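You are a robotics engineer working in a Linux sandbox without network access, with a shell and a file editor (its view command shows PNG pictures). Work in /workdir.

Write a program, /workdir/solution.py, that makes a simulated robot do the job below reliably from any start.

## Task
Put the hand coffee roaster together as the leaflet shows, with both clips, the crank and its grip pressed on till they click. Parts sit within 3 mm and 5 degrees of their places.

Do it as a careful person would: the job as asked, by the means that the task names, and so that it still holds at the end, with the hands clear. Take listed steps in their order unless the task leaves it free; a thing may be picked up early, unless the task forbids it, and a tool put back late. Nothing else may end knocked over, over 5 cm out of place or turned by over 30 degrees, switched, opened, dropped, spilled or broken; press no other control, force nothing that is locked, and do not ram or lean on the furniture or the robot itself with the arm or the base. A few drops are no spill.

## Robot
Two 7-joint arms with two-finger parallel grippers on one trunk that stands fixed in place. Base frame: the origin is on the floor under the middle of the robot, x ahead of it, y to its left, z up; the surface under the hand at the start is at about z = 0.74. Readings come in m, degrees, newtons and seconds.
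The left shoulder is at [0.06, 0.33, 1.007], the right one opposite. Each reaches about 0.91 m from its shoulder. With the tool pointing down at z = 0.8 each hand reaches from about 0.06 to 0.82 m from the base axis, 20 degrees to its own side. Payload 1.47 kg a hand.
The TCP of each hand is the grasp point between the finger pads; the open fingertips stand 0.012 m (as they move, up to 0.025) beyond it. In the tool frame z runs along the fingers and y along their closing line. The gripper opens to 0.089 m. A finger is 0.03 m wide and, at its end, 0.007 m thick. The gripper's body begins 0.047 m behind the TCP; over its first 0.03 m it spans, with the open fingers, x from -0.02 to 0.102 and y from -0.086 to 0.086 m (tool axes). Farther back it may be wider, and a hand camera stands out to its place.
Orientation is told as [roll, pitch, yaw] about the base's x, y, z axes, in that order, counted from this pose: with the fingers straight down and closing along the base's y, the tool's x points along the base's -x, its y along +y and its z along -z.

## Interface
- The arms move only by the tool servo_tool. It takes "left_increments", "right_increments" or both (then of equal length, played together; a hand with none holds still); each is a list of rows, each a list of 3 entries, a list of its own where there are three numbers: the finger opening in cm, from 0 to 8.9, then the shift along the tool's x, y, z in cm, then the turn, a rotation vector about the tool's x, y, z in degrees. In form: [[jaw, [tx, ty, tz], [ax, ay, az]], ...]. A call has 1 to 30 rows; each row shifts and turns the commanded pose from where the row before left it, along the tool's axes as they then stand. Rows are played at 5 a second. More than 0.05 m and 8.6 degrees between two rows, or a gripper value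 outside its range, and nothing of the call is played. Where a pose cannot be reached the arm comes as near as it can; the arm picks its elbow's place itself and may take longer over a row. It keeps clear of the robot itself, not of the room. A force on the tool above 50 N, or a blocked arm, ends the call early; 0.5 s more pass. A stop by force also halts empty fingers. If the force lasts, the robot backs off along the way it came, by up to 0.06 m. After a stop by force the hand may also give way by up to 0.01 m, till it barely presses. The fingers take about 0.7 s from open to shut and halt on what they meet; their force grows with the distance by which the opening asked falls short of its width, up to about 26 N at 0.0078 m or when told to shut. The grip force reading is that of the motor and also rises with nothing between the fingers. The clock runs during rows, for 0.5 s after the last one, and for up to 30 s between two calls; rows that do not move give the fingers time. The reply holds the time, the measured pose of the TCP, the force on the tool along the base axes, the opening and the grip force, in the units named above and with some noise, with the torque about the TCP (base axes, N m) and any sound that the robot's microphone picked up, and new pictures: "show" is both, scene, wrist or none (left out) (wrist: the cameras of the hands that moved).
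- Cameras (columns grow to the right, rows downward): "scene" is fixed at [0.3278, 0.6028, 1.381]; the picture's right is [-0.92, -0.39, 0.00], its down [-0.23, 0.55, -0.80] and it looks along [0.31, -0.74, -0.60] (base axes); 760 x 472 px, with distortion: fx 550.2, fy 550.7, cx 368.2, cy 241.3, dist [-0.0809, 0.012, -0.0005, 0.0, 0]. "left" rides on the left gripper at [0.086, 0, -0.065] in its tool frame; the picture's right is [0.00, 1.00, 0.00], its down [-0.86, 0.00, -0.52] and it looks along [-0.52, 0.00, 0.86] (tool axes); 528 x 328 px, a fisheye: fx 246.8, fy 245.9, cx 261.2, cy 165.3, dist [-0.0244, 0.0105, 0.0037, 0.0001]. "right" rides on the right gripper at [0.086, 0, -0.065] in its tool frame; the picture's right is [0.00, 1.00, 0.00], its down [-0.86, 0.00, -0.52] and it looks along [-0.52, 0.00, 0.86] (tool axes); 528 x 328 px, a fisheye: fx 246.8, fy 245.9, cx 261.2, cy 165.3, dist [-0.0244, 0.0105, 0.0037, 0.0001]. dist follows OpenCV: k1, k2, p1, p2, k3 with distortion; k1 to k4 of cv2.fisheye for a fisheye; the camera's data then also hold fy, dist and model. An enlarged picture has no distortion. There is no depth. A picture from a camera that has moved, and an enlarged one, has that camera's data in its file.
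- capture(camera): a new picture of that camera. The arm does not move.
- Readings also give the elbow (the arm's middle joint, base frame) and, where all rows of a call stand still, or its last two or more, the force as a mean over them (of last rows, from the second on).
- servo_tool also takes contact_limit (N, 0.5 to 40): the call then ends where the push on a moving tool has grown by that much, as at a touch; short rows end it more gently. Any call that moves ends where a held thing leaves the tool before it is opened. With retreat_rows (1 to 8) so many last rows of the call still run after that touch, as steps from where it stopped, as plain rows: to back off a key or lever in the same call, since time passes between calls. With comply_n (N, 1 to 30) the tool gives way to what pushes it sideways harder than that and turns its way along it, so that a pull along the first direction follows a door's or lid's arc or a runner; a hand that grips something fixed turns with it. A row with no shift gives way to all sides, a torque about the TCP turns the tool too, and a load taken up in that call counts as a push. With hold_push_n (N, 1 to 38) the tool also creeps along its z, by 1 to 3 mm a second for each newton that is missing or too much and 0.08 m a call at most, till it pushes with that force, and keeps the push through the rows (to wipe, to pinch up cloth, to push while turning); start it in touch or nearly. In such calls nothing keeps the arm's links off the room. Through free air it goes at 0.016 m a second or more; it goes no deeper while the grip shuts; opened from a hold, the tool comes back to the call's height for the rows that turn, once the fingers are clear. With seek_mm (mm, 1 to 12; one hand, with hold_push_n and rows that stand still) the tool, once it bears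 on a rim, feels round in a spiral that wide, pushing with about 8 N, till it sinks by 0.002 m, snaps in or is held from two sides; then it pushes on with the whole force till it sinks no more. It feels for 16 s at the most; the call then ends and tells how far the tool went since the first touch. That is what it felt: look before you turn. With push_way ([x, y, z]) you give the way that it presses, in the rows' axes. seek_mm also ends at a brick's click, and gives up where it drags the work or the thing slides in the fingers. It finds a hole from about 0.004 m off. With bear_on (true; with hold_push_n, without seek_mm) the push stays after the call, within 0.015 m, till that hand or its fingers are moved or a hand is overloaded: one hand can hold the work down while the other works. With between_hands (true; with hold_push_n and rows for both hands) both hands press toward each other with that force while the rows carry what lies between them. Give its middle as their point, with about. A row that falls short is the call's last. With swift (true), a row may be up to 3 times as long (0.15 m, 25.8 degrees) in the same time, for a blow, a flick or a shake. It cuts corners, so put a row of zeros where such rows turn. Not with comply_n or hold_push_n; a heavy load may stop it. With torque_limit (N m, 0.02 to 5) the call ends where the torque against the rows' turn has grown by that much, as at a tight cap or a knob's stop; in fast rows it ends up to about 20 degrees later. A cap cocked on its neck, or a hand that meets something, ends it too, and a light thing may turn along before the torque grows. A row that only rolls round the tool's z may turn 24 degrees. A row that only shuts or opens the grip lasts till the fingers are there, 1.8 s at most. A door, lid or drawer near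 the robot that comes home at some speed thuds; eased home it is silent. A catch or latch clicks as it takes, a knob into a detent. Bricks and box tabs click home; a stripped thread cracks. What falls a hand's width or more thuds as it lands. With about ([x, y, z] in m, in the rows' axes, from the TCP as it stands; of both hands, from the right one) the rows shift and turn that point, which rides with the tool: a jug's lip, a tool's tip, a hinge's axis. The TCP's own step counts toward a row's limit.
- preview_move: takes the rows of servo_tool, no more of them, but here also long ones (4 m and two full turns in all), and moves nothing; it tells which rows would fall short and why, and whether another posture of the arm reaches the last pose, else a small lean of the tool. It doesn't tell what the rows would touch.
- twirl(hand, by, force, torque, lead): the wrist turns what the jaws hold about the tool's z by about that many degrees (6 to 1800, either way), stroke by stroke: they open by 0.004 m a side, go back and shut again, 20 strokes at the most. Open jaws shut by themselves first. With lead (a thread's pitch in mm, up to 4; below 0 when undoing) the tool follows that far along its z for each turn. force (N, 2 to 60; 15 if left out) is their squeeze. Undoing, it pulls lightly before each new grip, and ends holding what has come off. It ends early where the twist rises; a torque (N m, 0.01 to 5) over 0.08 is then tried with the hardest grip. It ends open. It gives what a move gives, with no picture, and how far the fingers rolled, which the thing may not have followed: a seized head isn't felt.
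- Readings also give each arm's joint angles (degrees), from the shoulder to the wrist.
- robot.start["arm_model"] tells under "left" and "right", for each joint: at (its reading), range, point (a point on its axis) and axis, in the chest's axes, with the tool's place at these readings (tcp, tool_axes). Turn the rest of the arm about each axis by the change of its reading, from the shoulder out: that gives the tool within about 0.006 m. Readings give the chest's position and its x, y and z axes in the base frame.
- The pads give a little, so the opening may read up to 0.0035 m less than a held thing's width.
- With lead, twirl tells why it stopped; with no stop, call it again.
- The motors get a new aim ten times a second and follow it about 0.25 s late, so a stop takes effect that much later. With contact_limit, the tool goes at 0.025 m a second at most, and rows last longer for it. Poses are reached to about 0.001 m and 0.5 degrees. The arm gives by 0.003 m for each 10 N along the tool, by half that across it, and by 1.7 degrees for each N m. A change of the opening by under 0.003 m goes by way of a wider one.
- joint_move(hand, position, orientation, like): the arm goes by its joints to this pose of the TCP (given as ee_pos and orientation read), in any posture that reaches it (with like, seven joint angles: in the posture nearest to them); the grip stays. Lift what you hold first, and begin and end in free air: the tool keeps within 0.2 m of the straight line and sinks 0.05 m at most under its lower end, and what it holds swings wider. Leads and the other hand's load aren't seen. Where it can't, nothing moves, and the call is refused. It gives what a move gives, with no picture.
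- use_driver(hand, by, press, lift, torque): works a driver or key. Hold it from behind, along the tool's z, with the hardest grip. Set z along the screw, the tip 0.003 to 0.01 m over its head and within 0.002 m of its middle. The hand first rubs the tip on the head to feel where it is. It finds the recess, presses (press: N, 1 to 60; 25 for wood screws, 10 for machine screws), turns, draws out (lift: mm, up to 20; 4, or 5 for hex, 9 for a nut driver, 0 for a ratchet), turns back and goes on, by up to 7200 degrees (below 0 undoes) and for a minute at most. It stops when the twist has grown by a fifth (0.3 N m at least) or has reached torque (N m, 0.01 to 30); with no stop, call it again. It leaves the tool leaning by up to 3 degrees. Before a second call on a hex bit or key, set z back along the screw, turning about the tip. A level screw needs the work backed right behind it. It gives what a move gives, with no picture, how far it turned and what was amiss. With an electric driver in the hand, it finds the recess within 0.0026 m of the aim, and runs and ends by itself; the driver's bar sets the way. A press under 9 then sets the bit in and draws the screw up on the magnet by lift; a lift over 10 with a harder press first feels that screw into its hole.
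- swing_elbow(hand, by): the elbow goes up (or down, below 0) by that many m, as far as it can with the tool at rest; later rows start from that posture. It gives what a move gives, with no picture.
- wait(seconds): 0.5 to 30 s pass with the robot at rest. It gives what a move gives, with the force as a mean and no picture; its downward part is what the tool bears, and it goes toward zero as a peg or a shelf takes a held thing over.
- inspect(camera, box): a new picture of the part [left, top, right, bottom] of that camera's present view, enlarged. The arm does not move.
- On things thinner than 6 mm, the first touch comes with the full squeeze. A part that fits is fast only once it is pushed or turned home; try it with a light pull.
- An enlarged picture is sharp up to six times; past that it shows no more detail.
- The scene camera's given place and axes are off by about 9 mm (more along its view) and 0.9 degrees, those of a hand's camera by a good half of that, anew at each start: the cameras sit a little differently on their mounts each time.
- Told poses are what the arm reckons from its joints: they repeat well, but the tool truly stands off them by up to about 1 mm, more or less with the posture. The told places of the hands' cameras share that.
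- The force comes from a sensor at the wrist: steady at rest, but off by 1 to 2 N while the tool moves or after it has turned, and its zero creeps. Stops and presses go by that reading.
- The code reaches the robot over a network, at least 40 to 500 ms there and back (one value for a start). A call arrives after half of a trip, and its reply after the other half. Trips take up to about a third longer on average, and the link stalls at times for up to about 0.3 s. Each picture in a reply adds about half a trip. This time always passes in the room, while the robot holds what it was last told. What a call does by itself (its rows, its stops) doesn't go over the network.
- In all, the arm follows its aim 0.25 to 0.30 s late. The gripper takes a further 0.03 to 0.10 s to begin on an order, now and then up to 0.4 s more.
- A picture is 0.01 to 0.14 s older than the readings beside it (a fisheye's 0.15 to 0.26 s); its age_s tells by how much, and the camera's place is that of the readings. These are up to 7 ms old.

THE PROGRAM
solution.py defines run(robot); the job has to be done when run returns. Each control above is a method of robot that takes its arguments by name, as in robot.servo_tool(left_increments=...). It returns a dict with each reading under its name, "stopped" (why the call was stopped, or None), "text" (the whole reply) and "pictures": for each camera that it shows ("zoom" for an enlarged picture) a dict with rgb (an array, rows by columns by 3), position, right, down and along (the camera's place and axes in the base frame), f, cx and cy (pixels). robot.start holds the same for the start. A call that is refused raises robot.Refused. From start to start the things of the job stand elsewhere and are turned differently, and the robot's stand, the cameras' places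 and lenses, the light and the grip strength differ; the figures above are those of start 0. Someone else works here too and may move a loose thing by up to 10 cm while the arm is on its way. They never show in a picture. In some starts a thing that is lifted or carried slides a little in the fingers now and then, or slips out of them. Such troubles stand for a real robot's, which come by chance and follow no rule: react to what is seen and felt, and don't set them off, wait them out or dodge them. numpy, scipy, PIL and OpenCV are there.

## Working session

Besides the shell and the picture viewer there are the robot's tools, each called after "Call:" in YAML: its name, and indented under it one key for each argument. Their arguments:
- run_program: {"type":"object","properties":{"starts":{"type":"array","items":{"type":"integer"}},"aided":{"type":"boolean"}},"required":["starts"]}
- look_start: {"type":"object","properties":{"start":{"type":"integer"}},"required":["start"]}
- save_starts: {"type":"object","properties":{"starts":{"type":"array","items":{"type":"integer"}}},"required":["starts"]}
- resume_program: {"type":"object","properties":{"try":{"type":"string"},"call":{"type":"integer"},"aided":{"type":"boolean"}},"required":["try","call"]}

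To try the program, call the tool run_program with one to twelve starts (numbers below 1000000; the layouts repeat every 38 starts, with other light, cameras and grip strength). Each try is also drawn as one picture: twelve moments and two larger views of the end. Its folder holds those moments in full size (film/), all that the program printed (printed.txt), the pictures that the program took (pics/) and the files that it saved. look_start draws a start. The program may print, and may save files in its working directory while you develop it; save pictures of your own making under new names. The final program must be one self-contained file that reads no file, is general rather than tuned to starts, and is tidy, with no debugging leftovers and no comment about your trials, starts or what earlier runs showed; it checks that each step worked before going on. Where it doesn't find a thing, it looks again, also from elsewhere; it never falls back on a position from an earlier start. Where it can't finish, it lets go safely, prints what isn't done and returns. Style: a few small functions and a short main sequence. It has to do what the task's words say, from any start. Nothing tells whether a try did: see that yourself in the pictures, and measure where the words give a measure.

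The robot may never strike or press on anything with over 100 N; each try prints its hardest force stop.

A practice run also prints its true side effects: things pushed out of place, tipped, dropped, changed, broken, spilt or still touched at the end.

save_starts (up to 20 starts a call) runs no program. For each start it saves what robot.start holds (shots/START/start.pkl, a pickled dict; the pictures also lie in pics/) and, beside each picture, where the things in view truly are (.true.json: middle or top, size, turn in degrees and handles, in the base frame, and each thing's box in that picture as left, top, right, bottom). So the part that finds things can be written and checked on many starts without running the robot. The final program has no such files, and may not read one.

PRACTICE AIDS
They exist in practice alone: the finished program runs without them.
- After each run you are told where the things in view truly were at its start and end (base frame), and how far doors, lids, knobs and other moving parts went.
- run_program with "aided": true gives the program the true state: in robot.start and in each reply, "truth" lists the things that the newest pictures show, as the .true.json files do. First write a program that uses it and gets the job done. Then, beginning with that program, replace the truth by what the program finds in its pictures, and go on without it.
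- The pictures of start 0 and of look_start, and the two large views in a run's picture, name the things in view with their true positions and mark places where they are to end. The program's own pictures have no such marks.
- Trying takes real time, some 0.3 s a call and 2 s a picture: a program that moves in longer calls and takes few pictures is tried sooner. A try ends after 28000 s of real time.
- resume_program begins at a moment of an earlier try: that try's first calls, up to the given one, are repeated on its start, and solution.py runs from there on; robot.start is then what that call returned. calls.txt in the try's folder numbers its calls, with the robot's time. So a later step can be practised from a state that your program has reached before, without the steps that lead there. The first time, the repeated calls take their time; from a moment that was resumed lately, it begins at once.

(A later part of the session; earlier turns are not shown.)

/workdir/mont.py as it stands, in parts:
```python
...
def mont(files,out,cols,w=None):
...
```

View /workdir/runs/021_start36/film.png

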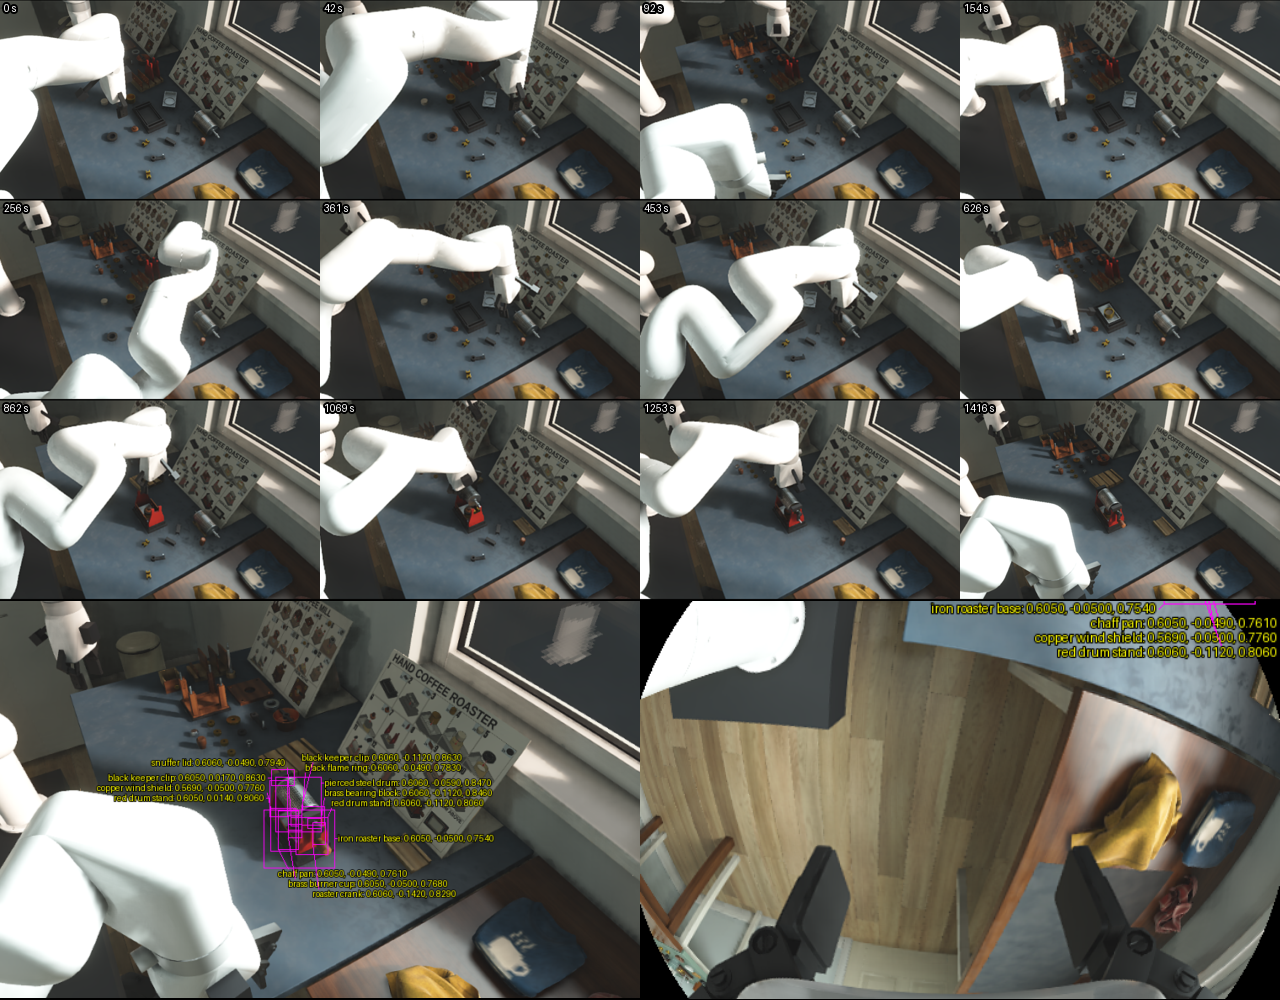

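```bash
cd /workdir && cat > t89.py <<'E'
import numpy as np
# base x y yaw; pan cup wick ring lid; shield stand bearing shield stand bearing; drum clip clip crank
D={
61:(-100,[481,10,754],[480,10,761],[481,10,768],[481,9,766],[481,10,783],[481,10,794],[516,3,776],[491,70,806],[469,-51,846],[445,16,776],[469,-52,806],[491,71,846],[478,2,847],[469,-52,863],[491,71,863],[463,-79,829]),
66:(-91,[521,28,754],[520,28,761],[519,28,768],[518,27,766],[519,27,783],[518,28,794],[556,26,776],[522,89,806],[519,-34,846],[485,29,776],[519,-35,806],[522,90,846],[520,19,847],[519,-35,863],[522,90,863],[517,-64,829]),
32:(-90,[559,49,754],[560,49,761],[560,48,768],[559,48,766],[560,49,783],[559,49,794],[595,49,776],[559,111,806],[559,112,846],[524,49,776],[560,-13,806],[560,-13,846],[560,39,847],[560,-13,863],[559,111,863],[560,-43,829]),
33:(-86,[547,-6,754],[547,-6,761],[547,-6,768],[548,-6,766],[547,-7,783],[547,-7,794],[582,-3,776],[542,56,806],[551,-68,846],[512,-9,776],[551,-68,806],[542,56,846],[546,-14,847],[551,-68,863],[542,56,863],[553,-96,829]),
34:(-104,[601,-48,754],[601,-48,761],[601,-47,768],[599,-47,766],[601,-47,783],[600,-47,794],[636,-57,776],[616,11,806],[616,12,846],[567,-39,776],[586,-109,806],[586,-108,846],[600,-57,847],[616,11,863],[586,-109,863],[580,-137,829]),
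35:(-94,[554,-63,754],[554,-64,761],[555,-64,768],[555,-63,766],[554,-64,783],[554,-64,794],[589,-66,776],[558,-2,806],[558,-1,846],[519,-62,776],[550,-126,806],[551,-125,846],[554,-73,847],[550,-126,863],[558,-2,863],[549,-156,829]),
36:(-90,[605,-50,754],[605,-49,761],[605,-50,768],[605,-49,766],[606,-49,783],[606,-49,794],[641,-51,776],[605,14,806],[606,17,846],[569,-50,776],[606,-112,806],[606,-112,846],[606,-59,847],[605,17,863],[606,-112,863],[606,-142,829]),
37:(-102,[584,-65,754],[585,-65,761],[585,-65,768],[584,-66,766],[585,-66,783],[584,-67,794],[619,-73,776],[597,-5,806],[572,-126,846],[549,-59,776],[572,-126,806],[597,-4,846],[582,-75,847],[597,-5,863],[572,-126,863],[565,-156,829]),
69:(-100,[481,10,754],[481,10,761],[481,10,768],[481,11,766],[481,10,783],[481,11,794],[516,3,776],[492,71,806],[470,-51,846],[446,16,776],[470,-51,806],[493,71,846],[480,2,847],[492,71,863],[470,-51,863],[465,-79,829]),
67:(-85,[598,29,754],[598,29,761],[599,30,768],[598,30,766],[599,30,783],[599,29,794],[633,32,776],[592,90,806],[592,91,846],[563,26,776],[603,-33,806],[603,-32,846],[598,20,847],[592,90,863],[603,-33,863],[606,-62,829]),
59:(-100,[420,20,754],[420,20,761],[419,20,768],[419,20,766],[419,20,783],[420,20,794],[455,14,776],[430,81,806],[430,81,846],[385,25,776],[409,-41,806],[409,-41,846],[418,11,847],[409,-41,863],[430,81,863],[403,-71,829]),
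44:(-91,[538,-102,754],[539,-101,761],[538,-102,768],[538,-103,766],[538,-102,783],[539,-103,794],[573,-104,776],[539,-40,806],[537,-164,846],[502,-102,776],[537,-164,806],[540,-40,846],[538,-111,847],[539,-40,863],[537,-164,863],[537,-194,829]),
}
names='pan cup wick ring lid shield stand bearing shield stand bearing drum clip clip crank'.split()
nom=dict(pan=(0,0,761),cup=(0,0,768),wick=(0,0,766),ring=(0,0,783),lid=(0,0,794),shield=(0,35.4,776),stand=(62,0,806),bearing=(62,0,846),drum=(8.7,0,847),clip=(62,0,863),crank=(91.2,0,829))
for s,(yaw,b,*ps) in D.items():
    c,sn=np.cos(np.radians(yaw)),np.sin(np.radians(yaw)); out=[]
    for n,p in zip(names,ps):
        d=np.array(p[:2])-b[:2]; l=np.array([c*d[0]+sn*d[1],-sn*d[0]+c*d[1],p[2]])
        e=min(np.linalg.norm(l-np.array(nom[n])*m) for m in ([1,1,1],[-1,-1,1])) if n not in('drum','crank') else np.linalg.norm(l-nom[n])
        out.append((round(e,1),n))
    print(s,sorted(out,reverse=True)[:4])
E
python3 t89.py; cat src/h_steps.py
```

```text
61 [(np.float64(2.3), 'crank'), (np.float64(1.6), 'stand'), (np.float64(1.6), 'drum'), (np.float64(1.6), 'clip')]
66 [(np.float64(3.2), 'wick'), (np.float64(3.0), 'lid'), (np.float64(2.5), 'crank'), (np.float64(2.2), 'ring')]
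32 [(np.float64(1.6), 'drum'), (np.float64(1.4), 'cup'), (np.float64(1.3), 'crank'), (np.float64(1.0), 'wick')]
33 [(np.float64(1.7), 'drum'), (np.float64(1.0), 'wick'), (np.float64(1.0), 'ring'), (np.float64(1.0), 'lid')]
34 [(np.float64(2.2), 'wick'), (np.float64(1.4), 'lid'), (np.float64(1.2), 'stand'), (np.float64(1.2), 'drum')]
35 [(np.float64(2.4), 'crank'), (np.float64(1.5), 'shield'), (np.float64(1.5), 'drum'), (np.float64(1.4), 'cup')]
36 [(np.float64(5.1), 'bearing'), (np.float64(5.0), 'clip'), (np.float64(2.0), 'stand'), (np.float64(1.4), 'ring')]
37 [(np.float64(2.0), 'lid'), (np.float64(1.8), 'crank'), (np.float64(1.5), 'drum'), (np.float64(1.4), 'shield')]
69 [(np.float64(1.2), 'bearing'), (np.float64(1.0), 'wick'), (np.float64(1.0), 'lid'), (np.float64(0.9), 'shield')]
67 [(np.float64(1.4), 'ring'), (np.float64(1.4), 'cup'), (np.float64(1.0), 'wick'), (np.float64(1.0), 'stand')]
59 [(np.float64(1.7), 'crank'), (np.float64(1.2), 'shield'), (np.float64(1.0), 'wick'), (np.float64(1.0), 'ring')]
44 [(np.float64(1.4), 'shield'), (np.float64(1.4), 'pan'), (np.float64(1.4), 'lid'), (np.float64(1.0), 'wick')]


# ---------------------------------------------------------------- handling

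def close_on(hand, pose, width, near=shift(z=22)):
    """Comes to the pose by way of this shift and shuts on what is this wide; the fingertips may touch the table."""
    hand.move(near @ pose, pace=25, rests=0)
    if hand.move(pose, pace=5, contact_limit=5):
        hand.move(pose)
    elif apply(hand.pose, gripper(hand.gap, hand.gap))[:, 2].min() > TABLE + 1.5:
        raise Trouble('the fingers met something on their way')
    hand.width = width
    hand.set_opening(0)
    if not max(width - 4, 1) < hand.gap < width + 2.5:
        raise Trouble(f'the fingers hold {hand.gap:.0f} mm instead of {width:.0f} mm')


def take_hold(bench, hand, pose, width):
    """Takes hold of a part of the roaster from above."""
    park(bench, hand)
    hand.opening = width + SLACK
    travel(bench, hand, UP @ pose)
    close_on(hand, pose, width)


def note_hold(hand, thing, grasp):
    missed = offset(inv(hand.pose) @ thing.pose @ inv(grasp))
    hand.held, hand.taken = thing, shift(missed[0], 0, missed[2]) @ grasp
    hand.grasp = hand.taken


def withdrawal(pose, distance):
    """The shift that draws a hand at this pose back along its fingers."""
    return shift(*-distance * pose[:3, 2])


def let_go(hand, back=UP):
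    hand.held = None
    hand.set_opening(max(hand.width, hand.gap) + EASE)
    hand.move(back @ hand.pose, pace=20, rests=2)


def pick_up(bench, thing, chosen):
    hand = chosen.hand
    park(bench, bench.other(hand))
    if hand.twisted:
        park(bench, hand)
    thing.pose, hand.opening = chosen.pick @ chosen.grasp, min(chosen.width + SLACK, WIDE)
    travel(bench, hand, UP @ chosen.pick)
    confirm(bench, hand.look(thing.middle, thing.shape.radius + 15), thing)
    close_on(hand, thing.pose @ inv(chosen.grasp), chosen.width)
    note_hold(hand, thing, chosen.grasp)
    thing.holder, thing.origin = None, hand.pose @ hand.taken
    hand.move(UP @ hand.pose, pace=14, rests=0)
    check_hold(hand)
    return hand


def set_down(bench, hand, spot):
    """Lowers the held thing onto this pose till it touches, or as far as there is room for the hand, and lets go."""
    thing, place = hand.held, spot @ inv(hand.grasp)
    points = apply(place, gripper(hand.width, hand.width))
    place[2, 3] += max((value_under(points, bench.heights(bench.family(thing))) - points[:, 2]).max(), 0)
    park(bench, bench.other(hand))
    travel(bench, hand, UP @ place)
    hand.move(shift(z=20) @ place, pace=15, rests=2, contact_limit=6)
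    hand.move(shift(z=-4) @ place, pace=2.5, contact_limit=4)
    check_hold(hand)
    thing.pose = spot
    let_go(hand)


def seen_grasp(hand, views, others):
    """The held thing's pose in the hand as the views show it; it may have slid and turned between the fingers."""
    thing, tool = hand.held, views[0].drift @ hand.pose
    pivot = hand.pose @ shift(z=fingertip(hand.gap) - 6)
    motion, support = register(views, [Thing(thing.shape, tool @ hand.taken)], set(others) - {thing},
                               (7, 0, 7, 0, 10, 0), (1, 1, 1, 0.4, 1, 0.4), pivot)
    if support < 0.27:
        raise Trouble(f'the {thing.shape.name} is not in the fingers as it was')
    slide = inv(tool) @ motion @ tool
    hand.grasp = nudge(offset(slide) * (1, 0, 1, 0, 1, 0)) @ hand.taken
    return slide @ hand.taken


def hand_over(bench, thing, giving, taking):
    """One hand picks the thing up and holds it out, and the other takes it."""
    giver, taker = pick_up(bench, thing, giving), taking.hand
    travel(bench, giver, giving.target @ inv(giver.grasp))
    pose, taker.opening = thing.pose @ inv(taking.grasp), min(taking.width + SLACK, WIDE)
    travel(bench, taker, withdrawal(pose, 60) @ pose)
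    views = [hand.look(thing.middle, 85) for hand in (giver, taker)]
    check_hold(giver)
    thing.pose = giver.pose @ seen_grasp(giver, views, views[0].limbs)
    pose = thing.pose @ inv(taking.grasp)
    try:
        close_on(taker, pose, taking.width, withdrawal(pose, 35))
    except Trouble:
        let_go(taker, withdrawal(pose, 70))
        raise
    note_hold(taker, thing, taking.grasp)
    let_go(giver, withdrawal(giver.pose, 70))


def shove(bench, thing, hand, pose, stroke):
    """Pushes the thing along the table with shut fingers."""
    park(bench, bench.other(hand))
    hand.opening = 0
    travel(bench, hand, UP @ pose)
    if not hand.move(pose, pace=5, contact_limit=4):
        hand.move(shift(z=2) @ hand.pose)
    start = hand.pose
    hand.move(stroke @ start, pace=5, contact_limit=8)
    hand.move(UP @ start, pace=20)
    thing.pose, thing.holder, thing.origin = shift(*0.6 * stroke[:3, 3]) @ thing.pose, None, thing.pose


def free_hands(bench, keep=None):
    """Opens the fingers; what they carry is first put back where it came from, unless it is the thing to keep."""
    for hand in sorted(bench.hands, key=lambda hand: hand.held is not None):
        with suppress(Trouble):
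            check_hold(hand)
            if hand.held not in (None, keep):
                set_down(bench, hand, hand.held.origin)
        if hand.opening == 0 and not hand.held:
            let_go(hand)


def set_up_base(bench, step):
    """Calibrates both cameras, and sets the base down with its crank end towards the right hand."""
    base = bench.base
    if step.tries:
        free_hands(bench)
        locate(bench, base)
    near, far = sorted(bench.hands, key=lambda hand: -hand.sign * base.middle[1])
    views = calibrate_on_base(bench, near)
    base.pose = max((base.pose, base.pose @ turn(z=180)), key=lambda pose: has_label(views, pose))
    spots = np.array([base.pose, *[shift(x, y, TABLE) @ turn(z=yaw) for x, y, yaw in
                                   product(range(420, 561, 10), range(-100, 101, 10), (-90, -100, -110))]])
    astray = norm((spots[:, :2, 3] - (470, 0)) / 90, axis=1) + angle(spots[:, :3, 0], np.array([-0.17, -0.98, 0])) / 25
    costs = astray ** 2 + 100 / (open_spots(bench, base, spots) + 1)
    if costs[0] > costs.min() + 3:
        chosen = plan(bench.hands, base, obstacles(bench, base), [spots[costs.argmin()]], doubt=step.tries)
        if chosen is None:
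            raise Trouble('no way to turn the base')
        set_down(bench, pick_up(bench, base, chosen), chosen.target)
    calibrate_on_base(bench, far)


# ---------------------------------------------------------------- the leaflet's steps

@dataclass(eq=False)
class Step:
    """A part, its seat on the base, the kind of part that takes it, how deep it goes in and what play it has there.

    A part with a drop is let go that far above its seat; one that clicks has to be pressed home.
    thing, tries and done tell which piece of the kit is meant and how far the work on it has got.
    """
    part: Part
    seat: np.ndarray
    taker: Part
    entry: float
    play: float
    drop: float = 0
    clicks: bool = False
    thing: Thing = None
    tries: int = 0
    done: bool = False

    @property
    def sideways(self):
        return self.seat[2, 2] < 0.5

    @property
    def leeway(self):
        """How far short of its seat the part may stop and yet be in."""
        return self.entry - 3 if self.clicks else 2.5


LEAFLET = [Step(BASE, np.eye(4), None, 0, 0),
           Step(PAN, shift(z=10), BASE, 18, 1.4),
           Step(CUP, shift(z=14), PAN, 6, 1.8),
           Step(WICK, shift(z=17), CUP, 8, 2.5, drop=17),
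           Step(RING, shift(z=36), CUP, 6, 1.7),
           Step(LID, shift(z=44), RING, 6, 1.2),
           *[Step(STAND, shift(x, 0, 10) @ ACROSS, BASE, 18, 0.5) for x in (-62, 62)],
           *[Step(SHIELD, shift(0, y, 10), BASE, 18, 0.5) for y in (35.4, -35.4)],
           *[Step(BEARING, shift(x, 0, 98) @ ACROSS, STAND, 24, 0.4) for x in (-62, 62)],
           Step(DRUM, shift(z=106.6), BEARING, 19, 0.9),
           *[Step(CLIP, shift(x, 0, 113.1) @ ACROSS, STAND, 8.5, 0.5, clicks=True) for x in (-62, 62)],
           Step(CRANK, shift(78.7, 0, 106.6) @ OUTWARD, DRUM, 13.3, 0.4, clicks=True),
           Step(GRIP, shift(85, 0, 68.6) @ OUTWARD, CRANK, 20, 0.4, clicks=True)]


def takers(bench, step):
    """The parts of the roaster that take this step's part."""
    seat = (bench.base.pose @ step.seat)[None, :3, 3]
    return [thing for thing in bench.family(bench.base)
            if thing.shape is step.taker and thing.shape.distance(apply(inv(thing.pose), seat)) < 60]


def seat_of(bench, step):
    """The seat's pose, given where its takers stand; play that the fit can spare goes to making up for them."""
    astray = np.mean([thing.astray for thing in takers(bench, step)], axis=0)
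    return bench.base.pose @ shift(*unit(astray) * max(norm(astray) - max(step.play - 1, 0), 0)) @ step.seat


def clicking(bench):
    """The steps whose parts are on the roaster and have to click, the latest first."""
    return [step for step in bench.steps[::-1] if step.clicks and step.thing.holder is bench.base]


def has_clicked(bench, step):
    """Whether more catches hold than the other parts on the roaster account for."""
    return step.clicks and sum(hand.snaps - hand.pops for hand in bench.hands) > len(set(clicking(bench)) - {step})


def backing(bench, step, distance):
    """The motion out of the seat by this distance."""
    return shift(*distance * (bench.base.pose @ step.seat)[:3, 2])


def take(bench, step):
    """Gets the thing into a hand, fit for its seat; it may first be passed on, laid otherwise or pushed clear."""
    hands, target = bench.hands[1:] if step.sideways else bench.hands, seat_of(bench, step) @ shift(z=step.drop)
    thing, hover, maps = step.thing, backing(bench, step, step.entry + 25), None

    def onward(source):
        return plan(hands, Thing(thing.shape, source), maps, [target], hover, step.tries)

    for _ in range(5):
        maps, upright = obstacles(bench, thing), thing.upright
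        if chosen := onward(thing.pose):
            return pick_up(bench, thing, chosen)
        if not upright and (plans := plan_swap(bench, hands, thing, maps, target, hover, step.tries)):
            return hand_over(bench, thing, *plans)
        if chosen := plan_relay(bench, thing, maps, onward, step.tries):
            set_down(bench, pick_up(bench, thing, chosen), chosen.target)
        else:
            shove(bench, thing, *plan_shove(bench, thing, maps))
        if not (chosen and upright):
            locate(bench, thing)
    raise Trouble(f'no way to take the {step.part.name} to its seat')


def looseness(things, point, eyes, others):
    """How loosely views from these eyes would fix where this point of the things is."""
    rows = []
    for eye in eyes:
        points, tangents = outlines(things, eye, others)
        normals = unit(np.cross(tangents, points - eye))
        rows += list(np.c_[normals, np.cross(points - point, normals) / 60])
    rows = np.reshape(rows, (-1, 6))
    return np.sqrt(np.trace(inv(rows.T @ rows * things[0].shape.spacing + np.eye(6))[:3, :3]))


def watch(bench, hand, step):
    """Sends the idle hand to where its camera adds most to that of the busy one."""
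    idle, point, own = bench.other(hand), hand.held.middle, (hand.pose @ MOUNT)[:3, 3]
    others = [*bench.things, *limbs(hand.pose, hand.gap)]
    ends = ([hand.held], hand.held.pose[:3, 3]), (takers(bench, step), seat_of(bench, step)[:3, 3])

    def cost(post):
        eye = (post[0] @ MOUNT)[:3, 3]
        doubt = sum(looseness(things, tip, (own, eye), others) for things, tip in ends)
        parallax = norm(np.cross(unit(eye - point), unit(own - point)))
        return doubt + 0.2 / parallax + post[1] / 100 + norm(eye - point) / 1500

    eyes = [point + apply(turn(z=yaw * idle.sign) @ turn(y=-pitch), (distance, 0, 0))
            for yaw, pitch, distance in product(range(30, 151, 15), (24, 38, 55), (330, 420))]
    posts = sorted((post for post in vantages(bench, idle, eyes, point) if is_clear(idle, post[0], hand)), key=cost)
    if not posts:
        raise Trouble('the other hand finds no place to watch from')
    idle.opening = WIDE
    travel(bench, idle, posts[2 * step.tries % len(posts)][0])


def tie(bench, views, others, *groups):
    """Corrects the roaster's pose by the first of these groups of its parts, and ties the views to each in turn."""
    motion, support = register(views, groups[0], others, (4, 4, 0, 0, 0, 1.5), (1, 1, 0, 0, 0, 0.3))
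    if support < 0.3:
        raise Trouble('the roaster is not where it was')
    bench.carry(bench.base, motion @ bench.base.pose)
    for view, things in product(views, groups):
        view.anchor(register([view], things, others, (1.5, 1.5, 0, 0, 0, 0), (0.7, 0.7, 0.3, 0, 0, 0))[0])


def look_at_seat(bench, hand, step, point):
    """Views of the point by both hands, tied to the parts that take this step's part; and what may hide things."""
    views = [hand.look(point, 85), bench.other(hand).look(point, 105)]
    others = [*bench.things, *views[0].limbs]
    tie(bench, views, others, bench.family(bench.base), takers(bench, step))
    return views, others


def align(bench, hand, step):
    """The pose of the hand at which the held part would be in its seat, as both cameras see the two."""
    hand.grasp, thing = hand.taken, hand.held
    check_hold(hand)
    views, others = look_at_seat(bench, hand, step, (thing.middle + seat_of(bench, step)[:3, 3]) / 2)
    return inv(views[0].drift) @ seat_of(bench, step) @ shift(z=step.drop) @ inv(seen_grasp(hand, views, others))


def insert(bench, hand, step):
    """Brings the held part into its seat; where it catches, backs out, looks again and tries a little aside.

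    Gives how far the part stays short of its seat.
    """
    goal, mouth = align(bench, hand, step), backing(bench, step, step.entry + 4)
    axes = seat_of(bench, step)[:3, :3]
    hand.move(mouth @ goal, pace=5, rests=2, contact_limit=6)
    for tries in range(8):
        aside = apply(turn(z=137.5 * tries), (0.8 * step.play * np.sqrt(tries), 0, 0))
        goal = shift(*axes @ aside) @ align(bench, hand, step)
        if hand.move(mouth @ goal):
            hand.move(mouth @ goal, backing(bench, step, 0 if step.drop else -2.5) @ goal, pace=2.5, contact_limit=3.5)
        check_hold(hand)
        short = (hand.pose - goal)[:3, 3] @ axes[:, 2]
        if short < step.leeway or has_clicked(bench, step):
            return short
        hand.move(mouth @ goal, pace=5, rests=2)
    raise Trouble(f'the {step.part.name} stops {short:.0f} mm short of its seat')


def press(bench, hand, step, reach):
    """Pushes on in short steps till the part clicks, then eases off; against a push from the side the drum is held."""
    if step.sideways:
        take_hold(bench, bench.other(hand), bench.one(DRUM).pose @ shift(-20, 0, fingertip(56) - 12) @ DOWN, 56)
    start, rest, out, sent = hand.pose, hand.force, seat_of(bench, step)[:3, 2], 0
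    while not has_clicked(bench, step) and sent < reach and (hand.force - rest) @ out < 32:
        hand.move(backing(bench, step, -1.2) @ hand.pose)
        sent += 1.2
    hand.move(backing(bench, step, sent + (hand.pose - start)[:3, 3] @ out) @ hand.pose)
    if step.sideways:
        let_go(bench.other(hand))


def note_if_seated(bench, step):
    """Counts the step's part as a part of the roaster if it has clicked or its pose is that of its seat."""
    thing, seat, clicked = step.thing, seat_of(bench, step), has_clicked(bench, step)
    x, y, z = (0, 0, 0) if clicked else (thing.middle - apply(seat, thing.shape.middle)) @ seat[:3, :3]
    if clicked or np.hypot(x, y) < 3.5 and abs(z) < step.leeway and angle(thing.pose[:3, 2], seat[:3, 2]) < 6:
        thing.holder, thing.pose = bench.base, shift(*seat[:2, :2] @ (x, y)) @ seat
        thing.astray = (inv(bench.base.pose) @ thing.pose - step.seat)[:3, 3]


def check_seated(bench, hand, step):
    thing = step.thing
    if not has_clicked(bench, step):
        views, others = look_at_seat(bench, hand, step, thing.middle)
        seated = Thing(step.part, seat_of(bench, step))
        motion, support = register(views, [seated], set(others) - {thing}, (2, 2, 3, 0, 0, 0), (1, 1, 1, 0.5, 0.5, 0.5))
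        if support < 0.28:
            raise Trouble(f'the {step.part.name} is not seen in its seat')
        thing.pose = motion @ seated.pose
    note_if_seated(bench, step)
    if thing.holder is None:
        raise Trouble(f'the {step.part.name} does not sit well')


def mount(bench, hand, step):
    """Puts the held part into its seat."""
    place = seat_of(bench, step) @ shift(z=step.drop) @ inv(hand.grasp)
    park(bench, bench.other(hand))
    travel(bench, hand, backing(bench, step, step.entry + (55 if step.sideways else 25)) @ place)
    hand.move(backing(bench, step, step.entry + 25) @ place, rests=2)
    check_hold(hand)
    watch(bench, hand, step)
    short = insert(bench, hand, step)
    try:
        if step.clicks and not has_clicked(bench, step):
            press(bench, hand, step, short + 12)
    finally:
        let_go(hand, backing(bench, step, 55))
    check_seated(bench, hand, step)


def tap(bench, step):
    """Presses on a part that is in its seat with shut fingers."""
    height = step.part.high[2]
    top = step.thing.pose @ shift(z=height - step.part.distance(np.array([(6, 0, height)]))[0])
    poses = [top @ turn(z=yaw) @ turn(y=180 + tilt) @ shift(13 * np.sign(tilt), 0, -fingertip(0))
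             for yaw, tilt in product((0, 180), (0, -30, 30) if step.sideways else (0,))]
    hand, pose = min(product(bench.hands[1:] if step.sideways else bench.hands, poses),
                     key=lambda option: option[0].strain(option[1]) + 100 * option[1][2, 2])
    park(bench, bench.other(hand))
    hand.opening = 0
    travel(bench, hand, backing(bench, step, 55) @ pose)
    hand.move(backing(bench, step, 14) @ pose, pace=15)
    hand.move(backing(bench, step, -4) @ pose, pace=2, contact_limit=3)
    press(bench, hand, step, 16)
    hand.move(backing(bench, step, 55) @ pose, pace=20)


def click_home(bench, step):
    """Presses on the step's part till it has clicked; if a catch has come undone, on the other such parts too."""
    for other in (step, *clicking(bench)) if any(hand.pops for hand in bench.hands) else (step,):
        if not has_clicked(bench, step):
            tap(bench, other)
    if not has_clicked(bench, step):
        raise Trouble(f'the {step.part.name} does not click')


def is_missed(bench, views, thing):
    """Whether the views would show the thing if it were in its place, and do not."""
    return 0 < register(views, [thing], bench.things, (2, 2, 2, 0, 0, 0), (1, 1, 1, 0.5, 0.5, 0.5))[1] < 0.31


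def look_over(bench):
    """Views of the whole roaster. A step whose part has left its seat is no longer done."""
    views = look_around(bench, bench.base.middle + (0, 0, 50), 135)
    tie(bench, views, bench.things, [bench.base])
    for step in bench.steps:
        thing, in_sight = step.thing, step.part in (PAN, CUP, RING, LID, STAND, SHIELD, CLIP)
        if step.done and step.tries < 5 and in_sight and is_missed(bench, views, thing):
            if is_missed(bench, look_around(bench, thing.middle, step.part.radius + 35), thing):
                step.done, thing.holder = False, None
                raise Trouble(f'the {step.part.name} has left its seat')
    return views


def recentre(bench, part, ways, limit):
    """Sets a part back in the middle, along these ways of the base, where later steps have pushed it aside.

    It is lifted a little for that, so that what bears it does not just lean along and spring back.
    """
    thing, seat = bench.one(part), next(step.seat for step in LEAFLET if step.part is part)
    for tries in range(5):
        views = look_over(bench)
        thing.pose = middle = bench.base.pose @ seat
        spread, freedom = np.r_[6 * ways, 0, 0, 0], np.r_[0.5 + 1.5 * ways, 0, 0, 0]
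        motion, _ = register(views, [thing], bench.things, spread, freedom, middle)
        thing.astray = (inv(middle) @ motion @ middle)[:3, 3] * ways
        thing.pose = middle @ shift(*thing.astray)
        if norm(thing.astray) < limit:
            return
        if tries == 4 or not (chosen := plan(bench.hands, thing, obstacles(bench, thing), [middle], doubt=tries)):
            return print(f'The {part.name} stays {norm(thing.astray):.0f} mm off the middle.')
        hand, back, lift = chosen.hand, middle @ inv(thing.pose), shift(z=2)
        park(bench, bench.other(hand))
        take_hold(bench, hand, chosen.pick, chosen.width)
        for pose in np.array([lift, lift @ back, back]) @ hand.pose:
            hand.move(pose, pace=1, rests=2, contact_limit=8)
        let_go(hand)


def review(bench, step):
    """After a trouble: finds out where the roaster and the step's part are now; every other time it starts afresh."""
    thing, afresh = step.thing, step.tries % 2 == 0
    free_hands(bench, keep=thing if bench.mounting and not afresh else None)
    locate(bench, bench.base)
    look_over(bench)
    if thing.holder is bench.base:
        thing.holder = None if afresh and not (step.sideways or has_clicked(bench, step)) else bench.base
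    elif thing.holder and not afresh:
        locate(bench, thing.holder)
    elif not any(hand.held for hand in bench.hands):
        thing.holder, seat = None, seat_of(bench, step)
        if not has_clicked(bench, step):
            locate(bench, thing, [seat] if norm((thing.middle - seat[:3, 3])[:2]) < 60 else [])
        note_if_seated(bench, step)


def fit_part(bench, step):
    if step.tries:
        review(bench, step)
    if step.thing.holder is not bench.base:
        if not any(hand.held for hand in bench.hands):
            bench.mounting = False
            take(bench, step)
            bench.mounting = True
        hand = next(hand for hand in bench.hands if hand.held)
        if not bench.mounting or hand.held is not step.thing:
            raise Trouble(f'the {hand.held.shape.name} cannot be put back')
        mount(bench, hand, step)
    if step.clicks:
        click_home(bench, step)
    if step.sideways:
        recentre(bench, DRUM, np.array([1, 0, 0]), 1.2)
        click_home(bench, step)
    if step.part is BEARING and step.seat[0, 3] > 0:
        recentre(bench, LID, np.array([1, 1, 0]), 2)


def allot(bench):
    """Gives each step its piece of the kit; of two alike, the nearer comes first."""
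    things = sorted(bench.things, key=lambda thing: thing.middle[0])
    for step in bench.steps:
        step.thing = next(thing for thing in things if thing.shape is step.part)
        things.remove(step.thing)


def assemble(bench):
    """Works on the first step that is not done, till none is left or one has failed too often."""
    while step := next((step for step in bench.steps if not step.done), None):
        try:
            (set_up_base if step.part is BASE else fit_part)(bench, step)
            step.done = True
        except Trouble as trouble:
            if step.tries >= 13 or isinstance(trouble, Lost):
                raise
            print(f'Trying again, as {trouble}.')
        step.tries += 1


def run(robot):
    bench = Bench(robot)
    bench.steps = [replace(step) for step in LEAFLET]
    try:
        for hand in bench.hands:
            hand.unfold(hand.spun(shift(310, 420 * hand.sign, 1000) @ DOWN, -120 * hand.sign))
            calibrate_on_fingers(hand)
        take_stock(bench)
        allot(bench)
        assemble(bench)
    except Trouble as trouble:
        print(f'Stopped, as {trouble}. Not done:', ', '.join(step.part.name for step in bench.steps if not step.done))
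    with suppress(Trouble):
        free_hands(bench)
        for hand in bench.hands:
            park(bench, hand)
```

```bash
cd /workdir && head -5 runs/021_start36/calls.txt | cut -c1-300; tail -30 runs/021_start36/calls.txt | cut -c1-200; ls runs/021_start36/pics | tail -12; cat mont.py | head -30
```

```text
1 2.3 s joint_move
2 3.8 s servo_tool
3 3.9 s inspect
4 5.4 s servo_tool
5 5.5 s inspect
612 1347.0 s servo_tool
613 1348.1 s servo_tool
614 1349.8 s servo_tool
615 1351.0 s servo_tool
616 1352.7 s servo_tool
617 1357.3 s servo_tool
618 1363.0 s servo_tool
619 1363.1 s inspect
620 1367.7 s servo_tool
621 1367.8 s inspect
622 1373.1 s servo_tool
623 1373.2 s inspect
624 1379.2 s servo_tool
625 1383.9 s servo_tool
626 1385.1 s servo_tool
627 1387.0 s servo_tool
628 1388.0 s servo_tool
629 1389.8 s servo_tool
630 1391.3 s servo_tool
631 1393.6 s servo_tool
632 1395.1 s servo_tool
633 1396.5 s servo_tool
634 1398.2 s servo_tool
635 1400.5 s servo_tool
636 1400.6 s inspect
637 1405.8 s servo_tool
638 1405.9 s inspect
639 1410.5 s servo_tool
640 1410.6 s inspect
641 1416.1 s servo_tool
673_zoom.json
673_zoom.png
675_zoom.json
675_zoom.png
677_zoom.json
677_zoom.png
691_zoom.json
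691_zoom.png
693_zoom.json
693_zoom.png
695_zoom.json
695_zoom.png
import sys,cv2,numpy as np
def mont(files,out,cols,w=None):
    ims=[cv2.imread(f) if isinstance(f,str) else f for f in files]
    if w: ims=[cv2.resize(i,(w,int(i.shape[0]*w/i.shape[1])),interpolation=cv2.INTER_AREA if w<i.shape[1] else cv2.INTER_CUBIC) for i in ims]
    H=max(i.shape[0] for i in ims);W=max(i.shape[1] for i in ims)
    rows=(len(ims)+cols-1)//cols
    o=np.zeros((rows*H,cols*W,3),np.uint8)
    for k,i in enumerate(ims):
        o[k//cols*H:k//cols*H+i.shape[0],k%cols*W:k%cols*W+i.shape[1]]=i
    cv2.imwrite(out,o)
if __name__=='__main__':
    mont(sys.argv[4:],sys.argv[1],int(sys.argv[2]),int(sys.argv[3]) or None)
```

```bash
cd /workdir && cat src/b_parts.py; cat src/c_view.py | sed -n 1,400p | grep -n "^def \|^class "
```

```text
# ---------------------------------------------------------------- the kit

# Colours: by how much, at least and at most, a part is warmer (red over blue) than the table around it.
ANY, NEUTRAL, WARM = (-9, 9), (0.06, 0.35), (0.25, 9)


class Part(Shape):
    """A kind of part.

    turns: in how many turns about its z it is the same. pinches: where the fingers can take it, as
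    (a pose whose y is the closing line, width). load: the (part, pose) pairs that it holds at first.
    flips: other motions after which its model is the same.
    """

    def __init__(self, name, colour, turns, pinches, solids, load=(), flips=()):
        super().__init__(*solids)
        self.name, self.colour, self.pinches, self.load, self.flips = name, colour, pinches, load, [np.eye(4), *flips]
        self.round = turns > 2
        self.symmetries = np.array([turn(z=360 * k / turns) for k in range(turns)])

    @lru_cache
    def laden(self, *load):
        """This part and the (part, place) pairs that it holds, as one part; places as the six numbers of nudge()."""
        solids = [solid.moved(nudge(place)) for part, place in load for solid in part.solids]
        return Part(self.name, self.colour, 1, [], [*self.solids, *solids]) if load else self


ROUND, ACROSS, OUTWARD, ENDWISE = 24, turn(z=90), turn(y=90), turn(x=90)
BASE = Part('base', ANY, 1, [(shift(z=18), 82.2)],
            [box(158.6, 93, (0.5, 10)),
             *mirrored(box((52.7, 57.3), 82.2, (10, 27.4)), box((66.5, 70.9), 82.2, (10, 27.4)), x=True),
             *mirrored(box((57.3, 66.5), (36.6, 41.1), (10, 27.4)), x=True, y=True),
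             *mirrored(box(105.4, (30.1, 33.4), (10, 21.6)), box(105.4, (37.4, 41.1), (10, 21.6)), y=True)])
PAN = Part('chaff pan', ANY, 2, [(shift(z=19), 58), (shift(50, 0, 19) @ ACROSS, 2.5)],
           [Solid(box(102.2, 57.6, (0, 22)).corners, box(97.2, 52.6, (4, 22)).corners), disc(51.4, 4, 9.8, bore=47.6)])
CUP = Part('burner cup', WARM, ROUND, [(shift(z=25), 44)], [disc(44, 0, 28, bore=38, floor=3)])
WICK = Part('wick', NEUTRAL, ROUND, [(shift(z=14), 32.8)], [lathed((30.6, 0), (32.8, 2.4), (32.8, 17))])
RING = Part('flame ring', NEUTRAL, ROUND, [(shift(z=12), 43.8)],
            [disc(34.5, 0, 6, bore=25), disc(43.8, 6, 14, bore=25)])
LID = Part('snuffer lid', WARM, ROUND, [(shift(z=18.5), 15.9), (shift(z=7.5), 29.8)],
           [disc(22.6, 0, 6), disc(29.8, 6, 9), disc(11.2, 9, 12), disc(15.9, 12, 20.8)])
STAND = Part('stand', WARM, 2, [(shift(z=109), 8), (shift(z=105) @ ACROSS, 43.6), (shift(z=32) @ ACROSS, 72)],
             [plate([(-36, 0), (36, 0), (36, 40.4), (21.8, 88), (-21.8, 88), (-36, 40.4)], 8),
              *mirrored(box((10.4, 21.8), 8, (88, 112)), x=True)])
SHIELD = Part('wind shield', WARM, 2, [(shift(z=49), 3), (shift(34, 0, 25.8) @ ENDWISE, 51.6)],
              [box(104, 3, (0, 51.6)),
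               *[disc(5.8, -1.5, 1.5).moved(shift(x, 0, 25.8) @ ENDWISE) for x in range(-40, 41, 16)]],
              flips=[shift(z=51.6) @ turn(x=180)])
BEARING = Part('bearing block', WARM, 2, [(shift(z=12.5), 15), (shift(z=12.5) @ ACROSS, 29.6)],
               [box(20, 14.8, (0, 4.5)),
                *mirrored(plate([(4.9, 4.5), (10, 4.5), (10, 15.1), (6, 15.1), (4.9, 11.1)], 14.8), x=True),
                *mirrored(box((10, 14.6), (4.8, 7.4), (0, 15.1)), x=True, y=True)])
DRUM = Part('drum', ANY, 1, [(turn(x=roll), 56) for roll in (0, -15, 15, -30, 30)],
            [s.moved(turn(y=90)) for s in (disc(56, -48, 48), disc(16, -53, 53), disc(7.8, -73, 72.5),
                                           disc(13, 72.5, 78.7), lathed((6.8, 78.7), (6.8, 90), (4.2, 92)))],
            flips=[turn(x=roll) for roll in range(360)])
CLIP = Part('clip', NEUTRAL, 2, [(shift(z=15) @ ACROSS, 44), (shift(z=15), 15.7)],
            [box(43.6, 15.5, (8.9, 17.8)),
             *mirrored(plate([(4.5, 8.9), (7.75, 8.9), (7.75, 1.6), (5.6, 0), (4.5, 1.6)], 43.6).moved(ACROSS),
                       y=True)])
CRANK = Part('crank', NEUTRAL, 1, [(shift(z=11), 20), (shift(z=11) @ ACROSS, 20), (shift(17.6, 0, 3) @ ACROSS, 55)],
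             [disc(19.8, 0, 13.5, bore=7.6), box((9, 45.2), 13.1, (0, 6.2)),
              lathed((7, 6.2), (7, 24.5), (5, 26.3)).moved(shift(38))])
GRIP = Part('grip', WARM, ROUND, [(shift(z=30), 22), (shift(z=14), 22)],
            [disc(17, 0, 8.2), lathed((17, 8.2), (22, 12), (22, 32.6), (15, 36.5))])
RACK = Part('rack', WARM, 1, [],
            [box(110, (-69, 72), (0, 6)),
             *[box(110, ys, (6, 20)) for ys in ((-69, -59), (-55, -21), (-17, 14.5), (23.5, 52.5), (61.5, 72))]],
            load=[(part, shift(0, y, 6)) for part, y in ((SHIELD, -57), (SHIELD, -19), (STAND, 19), (STAND, 57))])
CRADLE = Part('cradle', ANY, 1, [], mirrored(box(88, (21, 30), (0, 12)), y=True), load=[(DRUM, shift(z=33))])
KIT = (BASE, RACK, CRADLE, PAN, CUP, WICK, RING, LID, GRIP, CRANK, BEARING, BEARING, CLIP, CLIP)


# ---------------------------------------------------------------- the gripper

def rounded(half_width, far, corner, ys):
    arc = np.radians(np.linspace(0, 90, 6))
    return Solid([(side * (half_width - corner + corner * np.cos(a)), y, z + way * corner * np.sin(a))
                  for side in (1, -1) for way, z in ((1, far - corner), (-1, corner - 39.4))
                  for a in arc for y in ys])


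FINGER = Shape(rounded(14.65, -2.05, 3, (0, 2.08)), rounded(15.2, 0, 4, (2.08, 7.23)))
KNUCKLE = Shape(Solid([(x, y, z) for x in (-12, 12) for y, z in ((7, -14), (15, -40), (42, -58), (2, -58))]))
PALM = Shape(box(46, 110, (-150, -47)))
MOUNT = frame((86, 0, -65), Rotation.from_matrix([[0, -.8563, -.5165], [1, 0, 0], [0, -.5165, .8563]]).as_matrix())


def fingertip(gap):
    """How far the fingertips stand beyond the TCP at this opening."""
    return np.sqrt(55 ** 2 - (gap / 2 - 8.9) ** 2) - 28.6


def limbs(tool, gap):
    """The two fingers, their knuckles and the palm."""
    sides = [tool @ turn(z=side) @ shift(0, gap / 2, fingertip(gap)) for side in (0, 180)]
    return [*[Thing(shape, side) for shape in (FINGER, KNUCKLE) for side in sides], Thing(PALM, tool)]


def lattice(xs, ys, zs, step):
    """Points on the faces of a box."""
    ticks = [np.linspace(low, high, int((high - low) / step) + 2) for low, high in (xs, ys, zs)]
    points = np.array(list(product(*ticks)))
    return points[((points == points.min(0)) | (points == points.max(0))).any(1)]


@lru_cache
def gripper(width, opening):
    """Points on the hand, in its own frame, that bound it while it shuts from this opening to this width."""
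    finger = np.r_[lattice((-15.2, 15.2), (0, 1), (-39, 0), 5), lattice((-15.2, 15.2), (0, 1), (-58, -46), 8)]
    outside = opening / 2 + np.interp(finger[:, 2], (-58, -39, -14, 0), (42, 16, 7.3, 7.3))
    finger[:, 1] = width / 2 + finger[:, 1] * (outside - width / 2)
    finger[:, 2] += fingertip(width)
    links = max(opening / 2 + 44, 60)
    return np.concatenate([finger, finger * (1, -1, 1),
                           lattice((-23, 23), (-links, links), (-77, -45), 12),
                           lattice((58, 107), (-28, 28), (-92, -44), 10),
                           lattice((-40, 60), (-62, 62), (-150, -77), 20),
                           lattice((-50, 50), (-50, 50), (-290, -150), 26)]).astype(np.float32)
5:def sample(image, pixels):
12:def told_camera(picture):
17:class View:
81:def slope_products(tone, blur):
88:def across(products, nx, ny):
95:def saturate(contrast):
99:def nearest_edges(view, pixels, normals, reach):
110:def fit_edges(shots, motion, freedom, reaches=(4, 3, 2, 2, 1.5, 1.2)):
133:def best_trial(shots, pivot, spread, steps):
148:def register(views, things, others, spread, freedom, pivot=None):
163:def distance_to(mask):
167:def likeness(view, thing, others):
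```

```bash
cd /workdir && python3 - <<'E'
import glob,cv2
from mont import mont
fs=[]
for s in (61,66,32,33,34,35,36,37,69,67,59,44):
    ps=sorted(glob.glob(f'runs/021_start{s}/pics/*_zoom.png'),key=lambda p:int(p.split('/')[-1].split('_')[0]))
    for p in ps[-3:]:
        im=cv2.imread(p); im=cv2.resize(im,(520,int(520*im.shape[0]/im.shape[1])))
        im=cv2.convertScaleAbs(im,alpha=1.5)
        cv2.putText(im,f'{s} {p.split("/")[-1][:4]}',(5,22),0,0.7,(0,255,255),2); fs.append(im)
mont(fs[:12],'/tmp/e1.png',3); mont(fs[12:24],'/tmp/e2.png',3); mont(fs[24:],'/tmp/e3.png',3)
print(fs[0].shape)
E
```

```text
(520, 520, 3)
```

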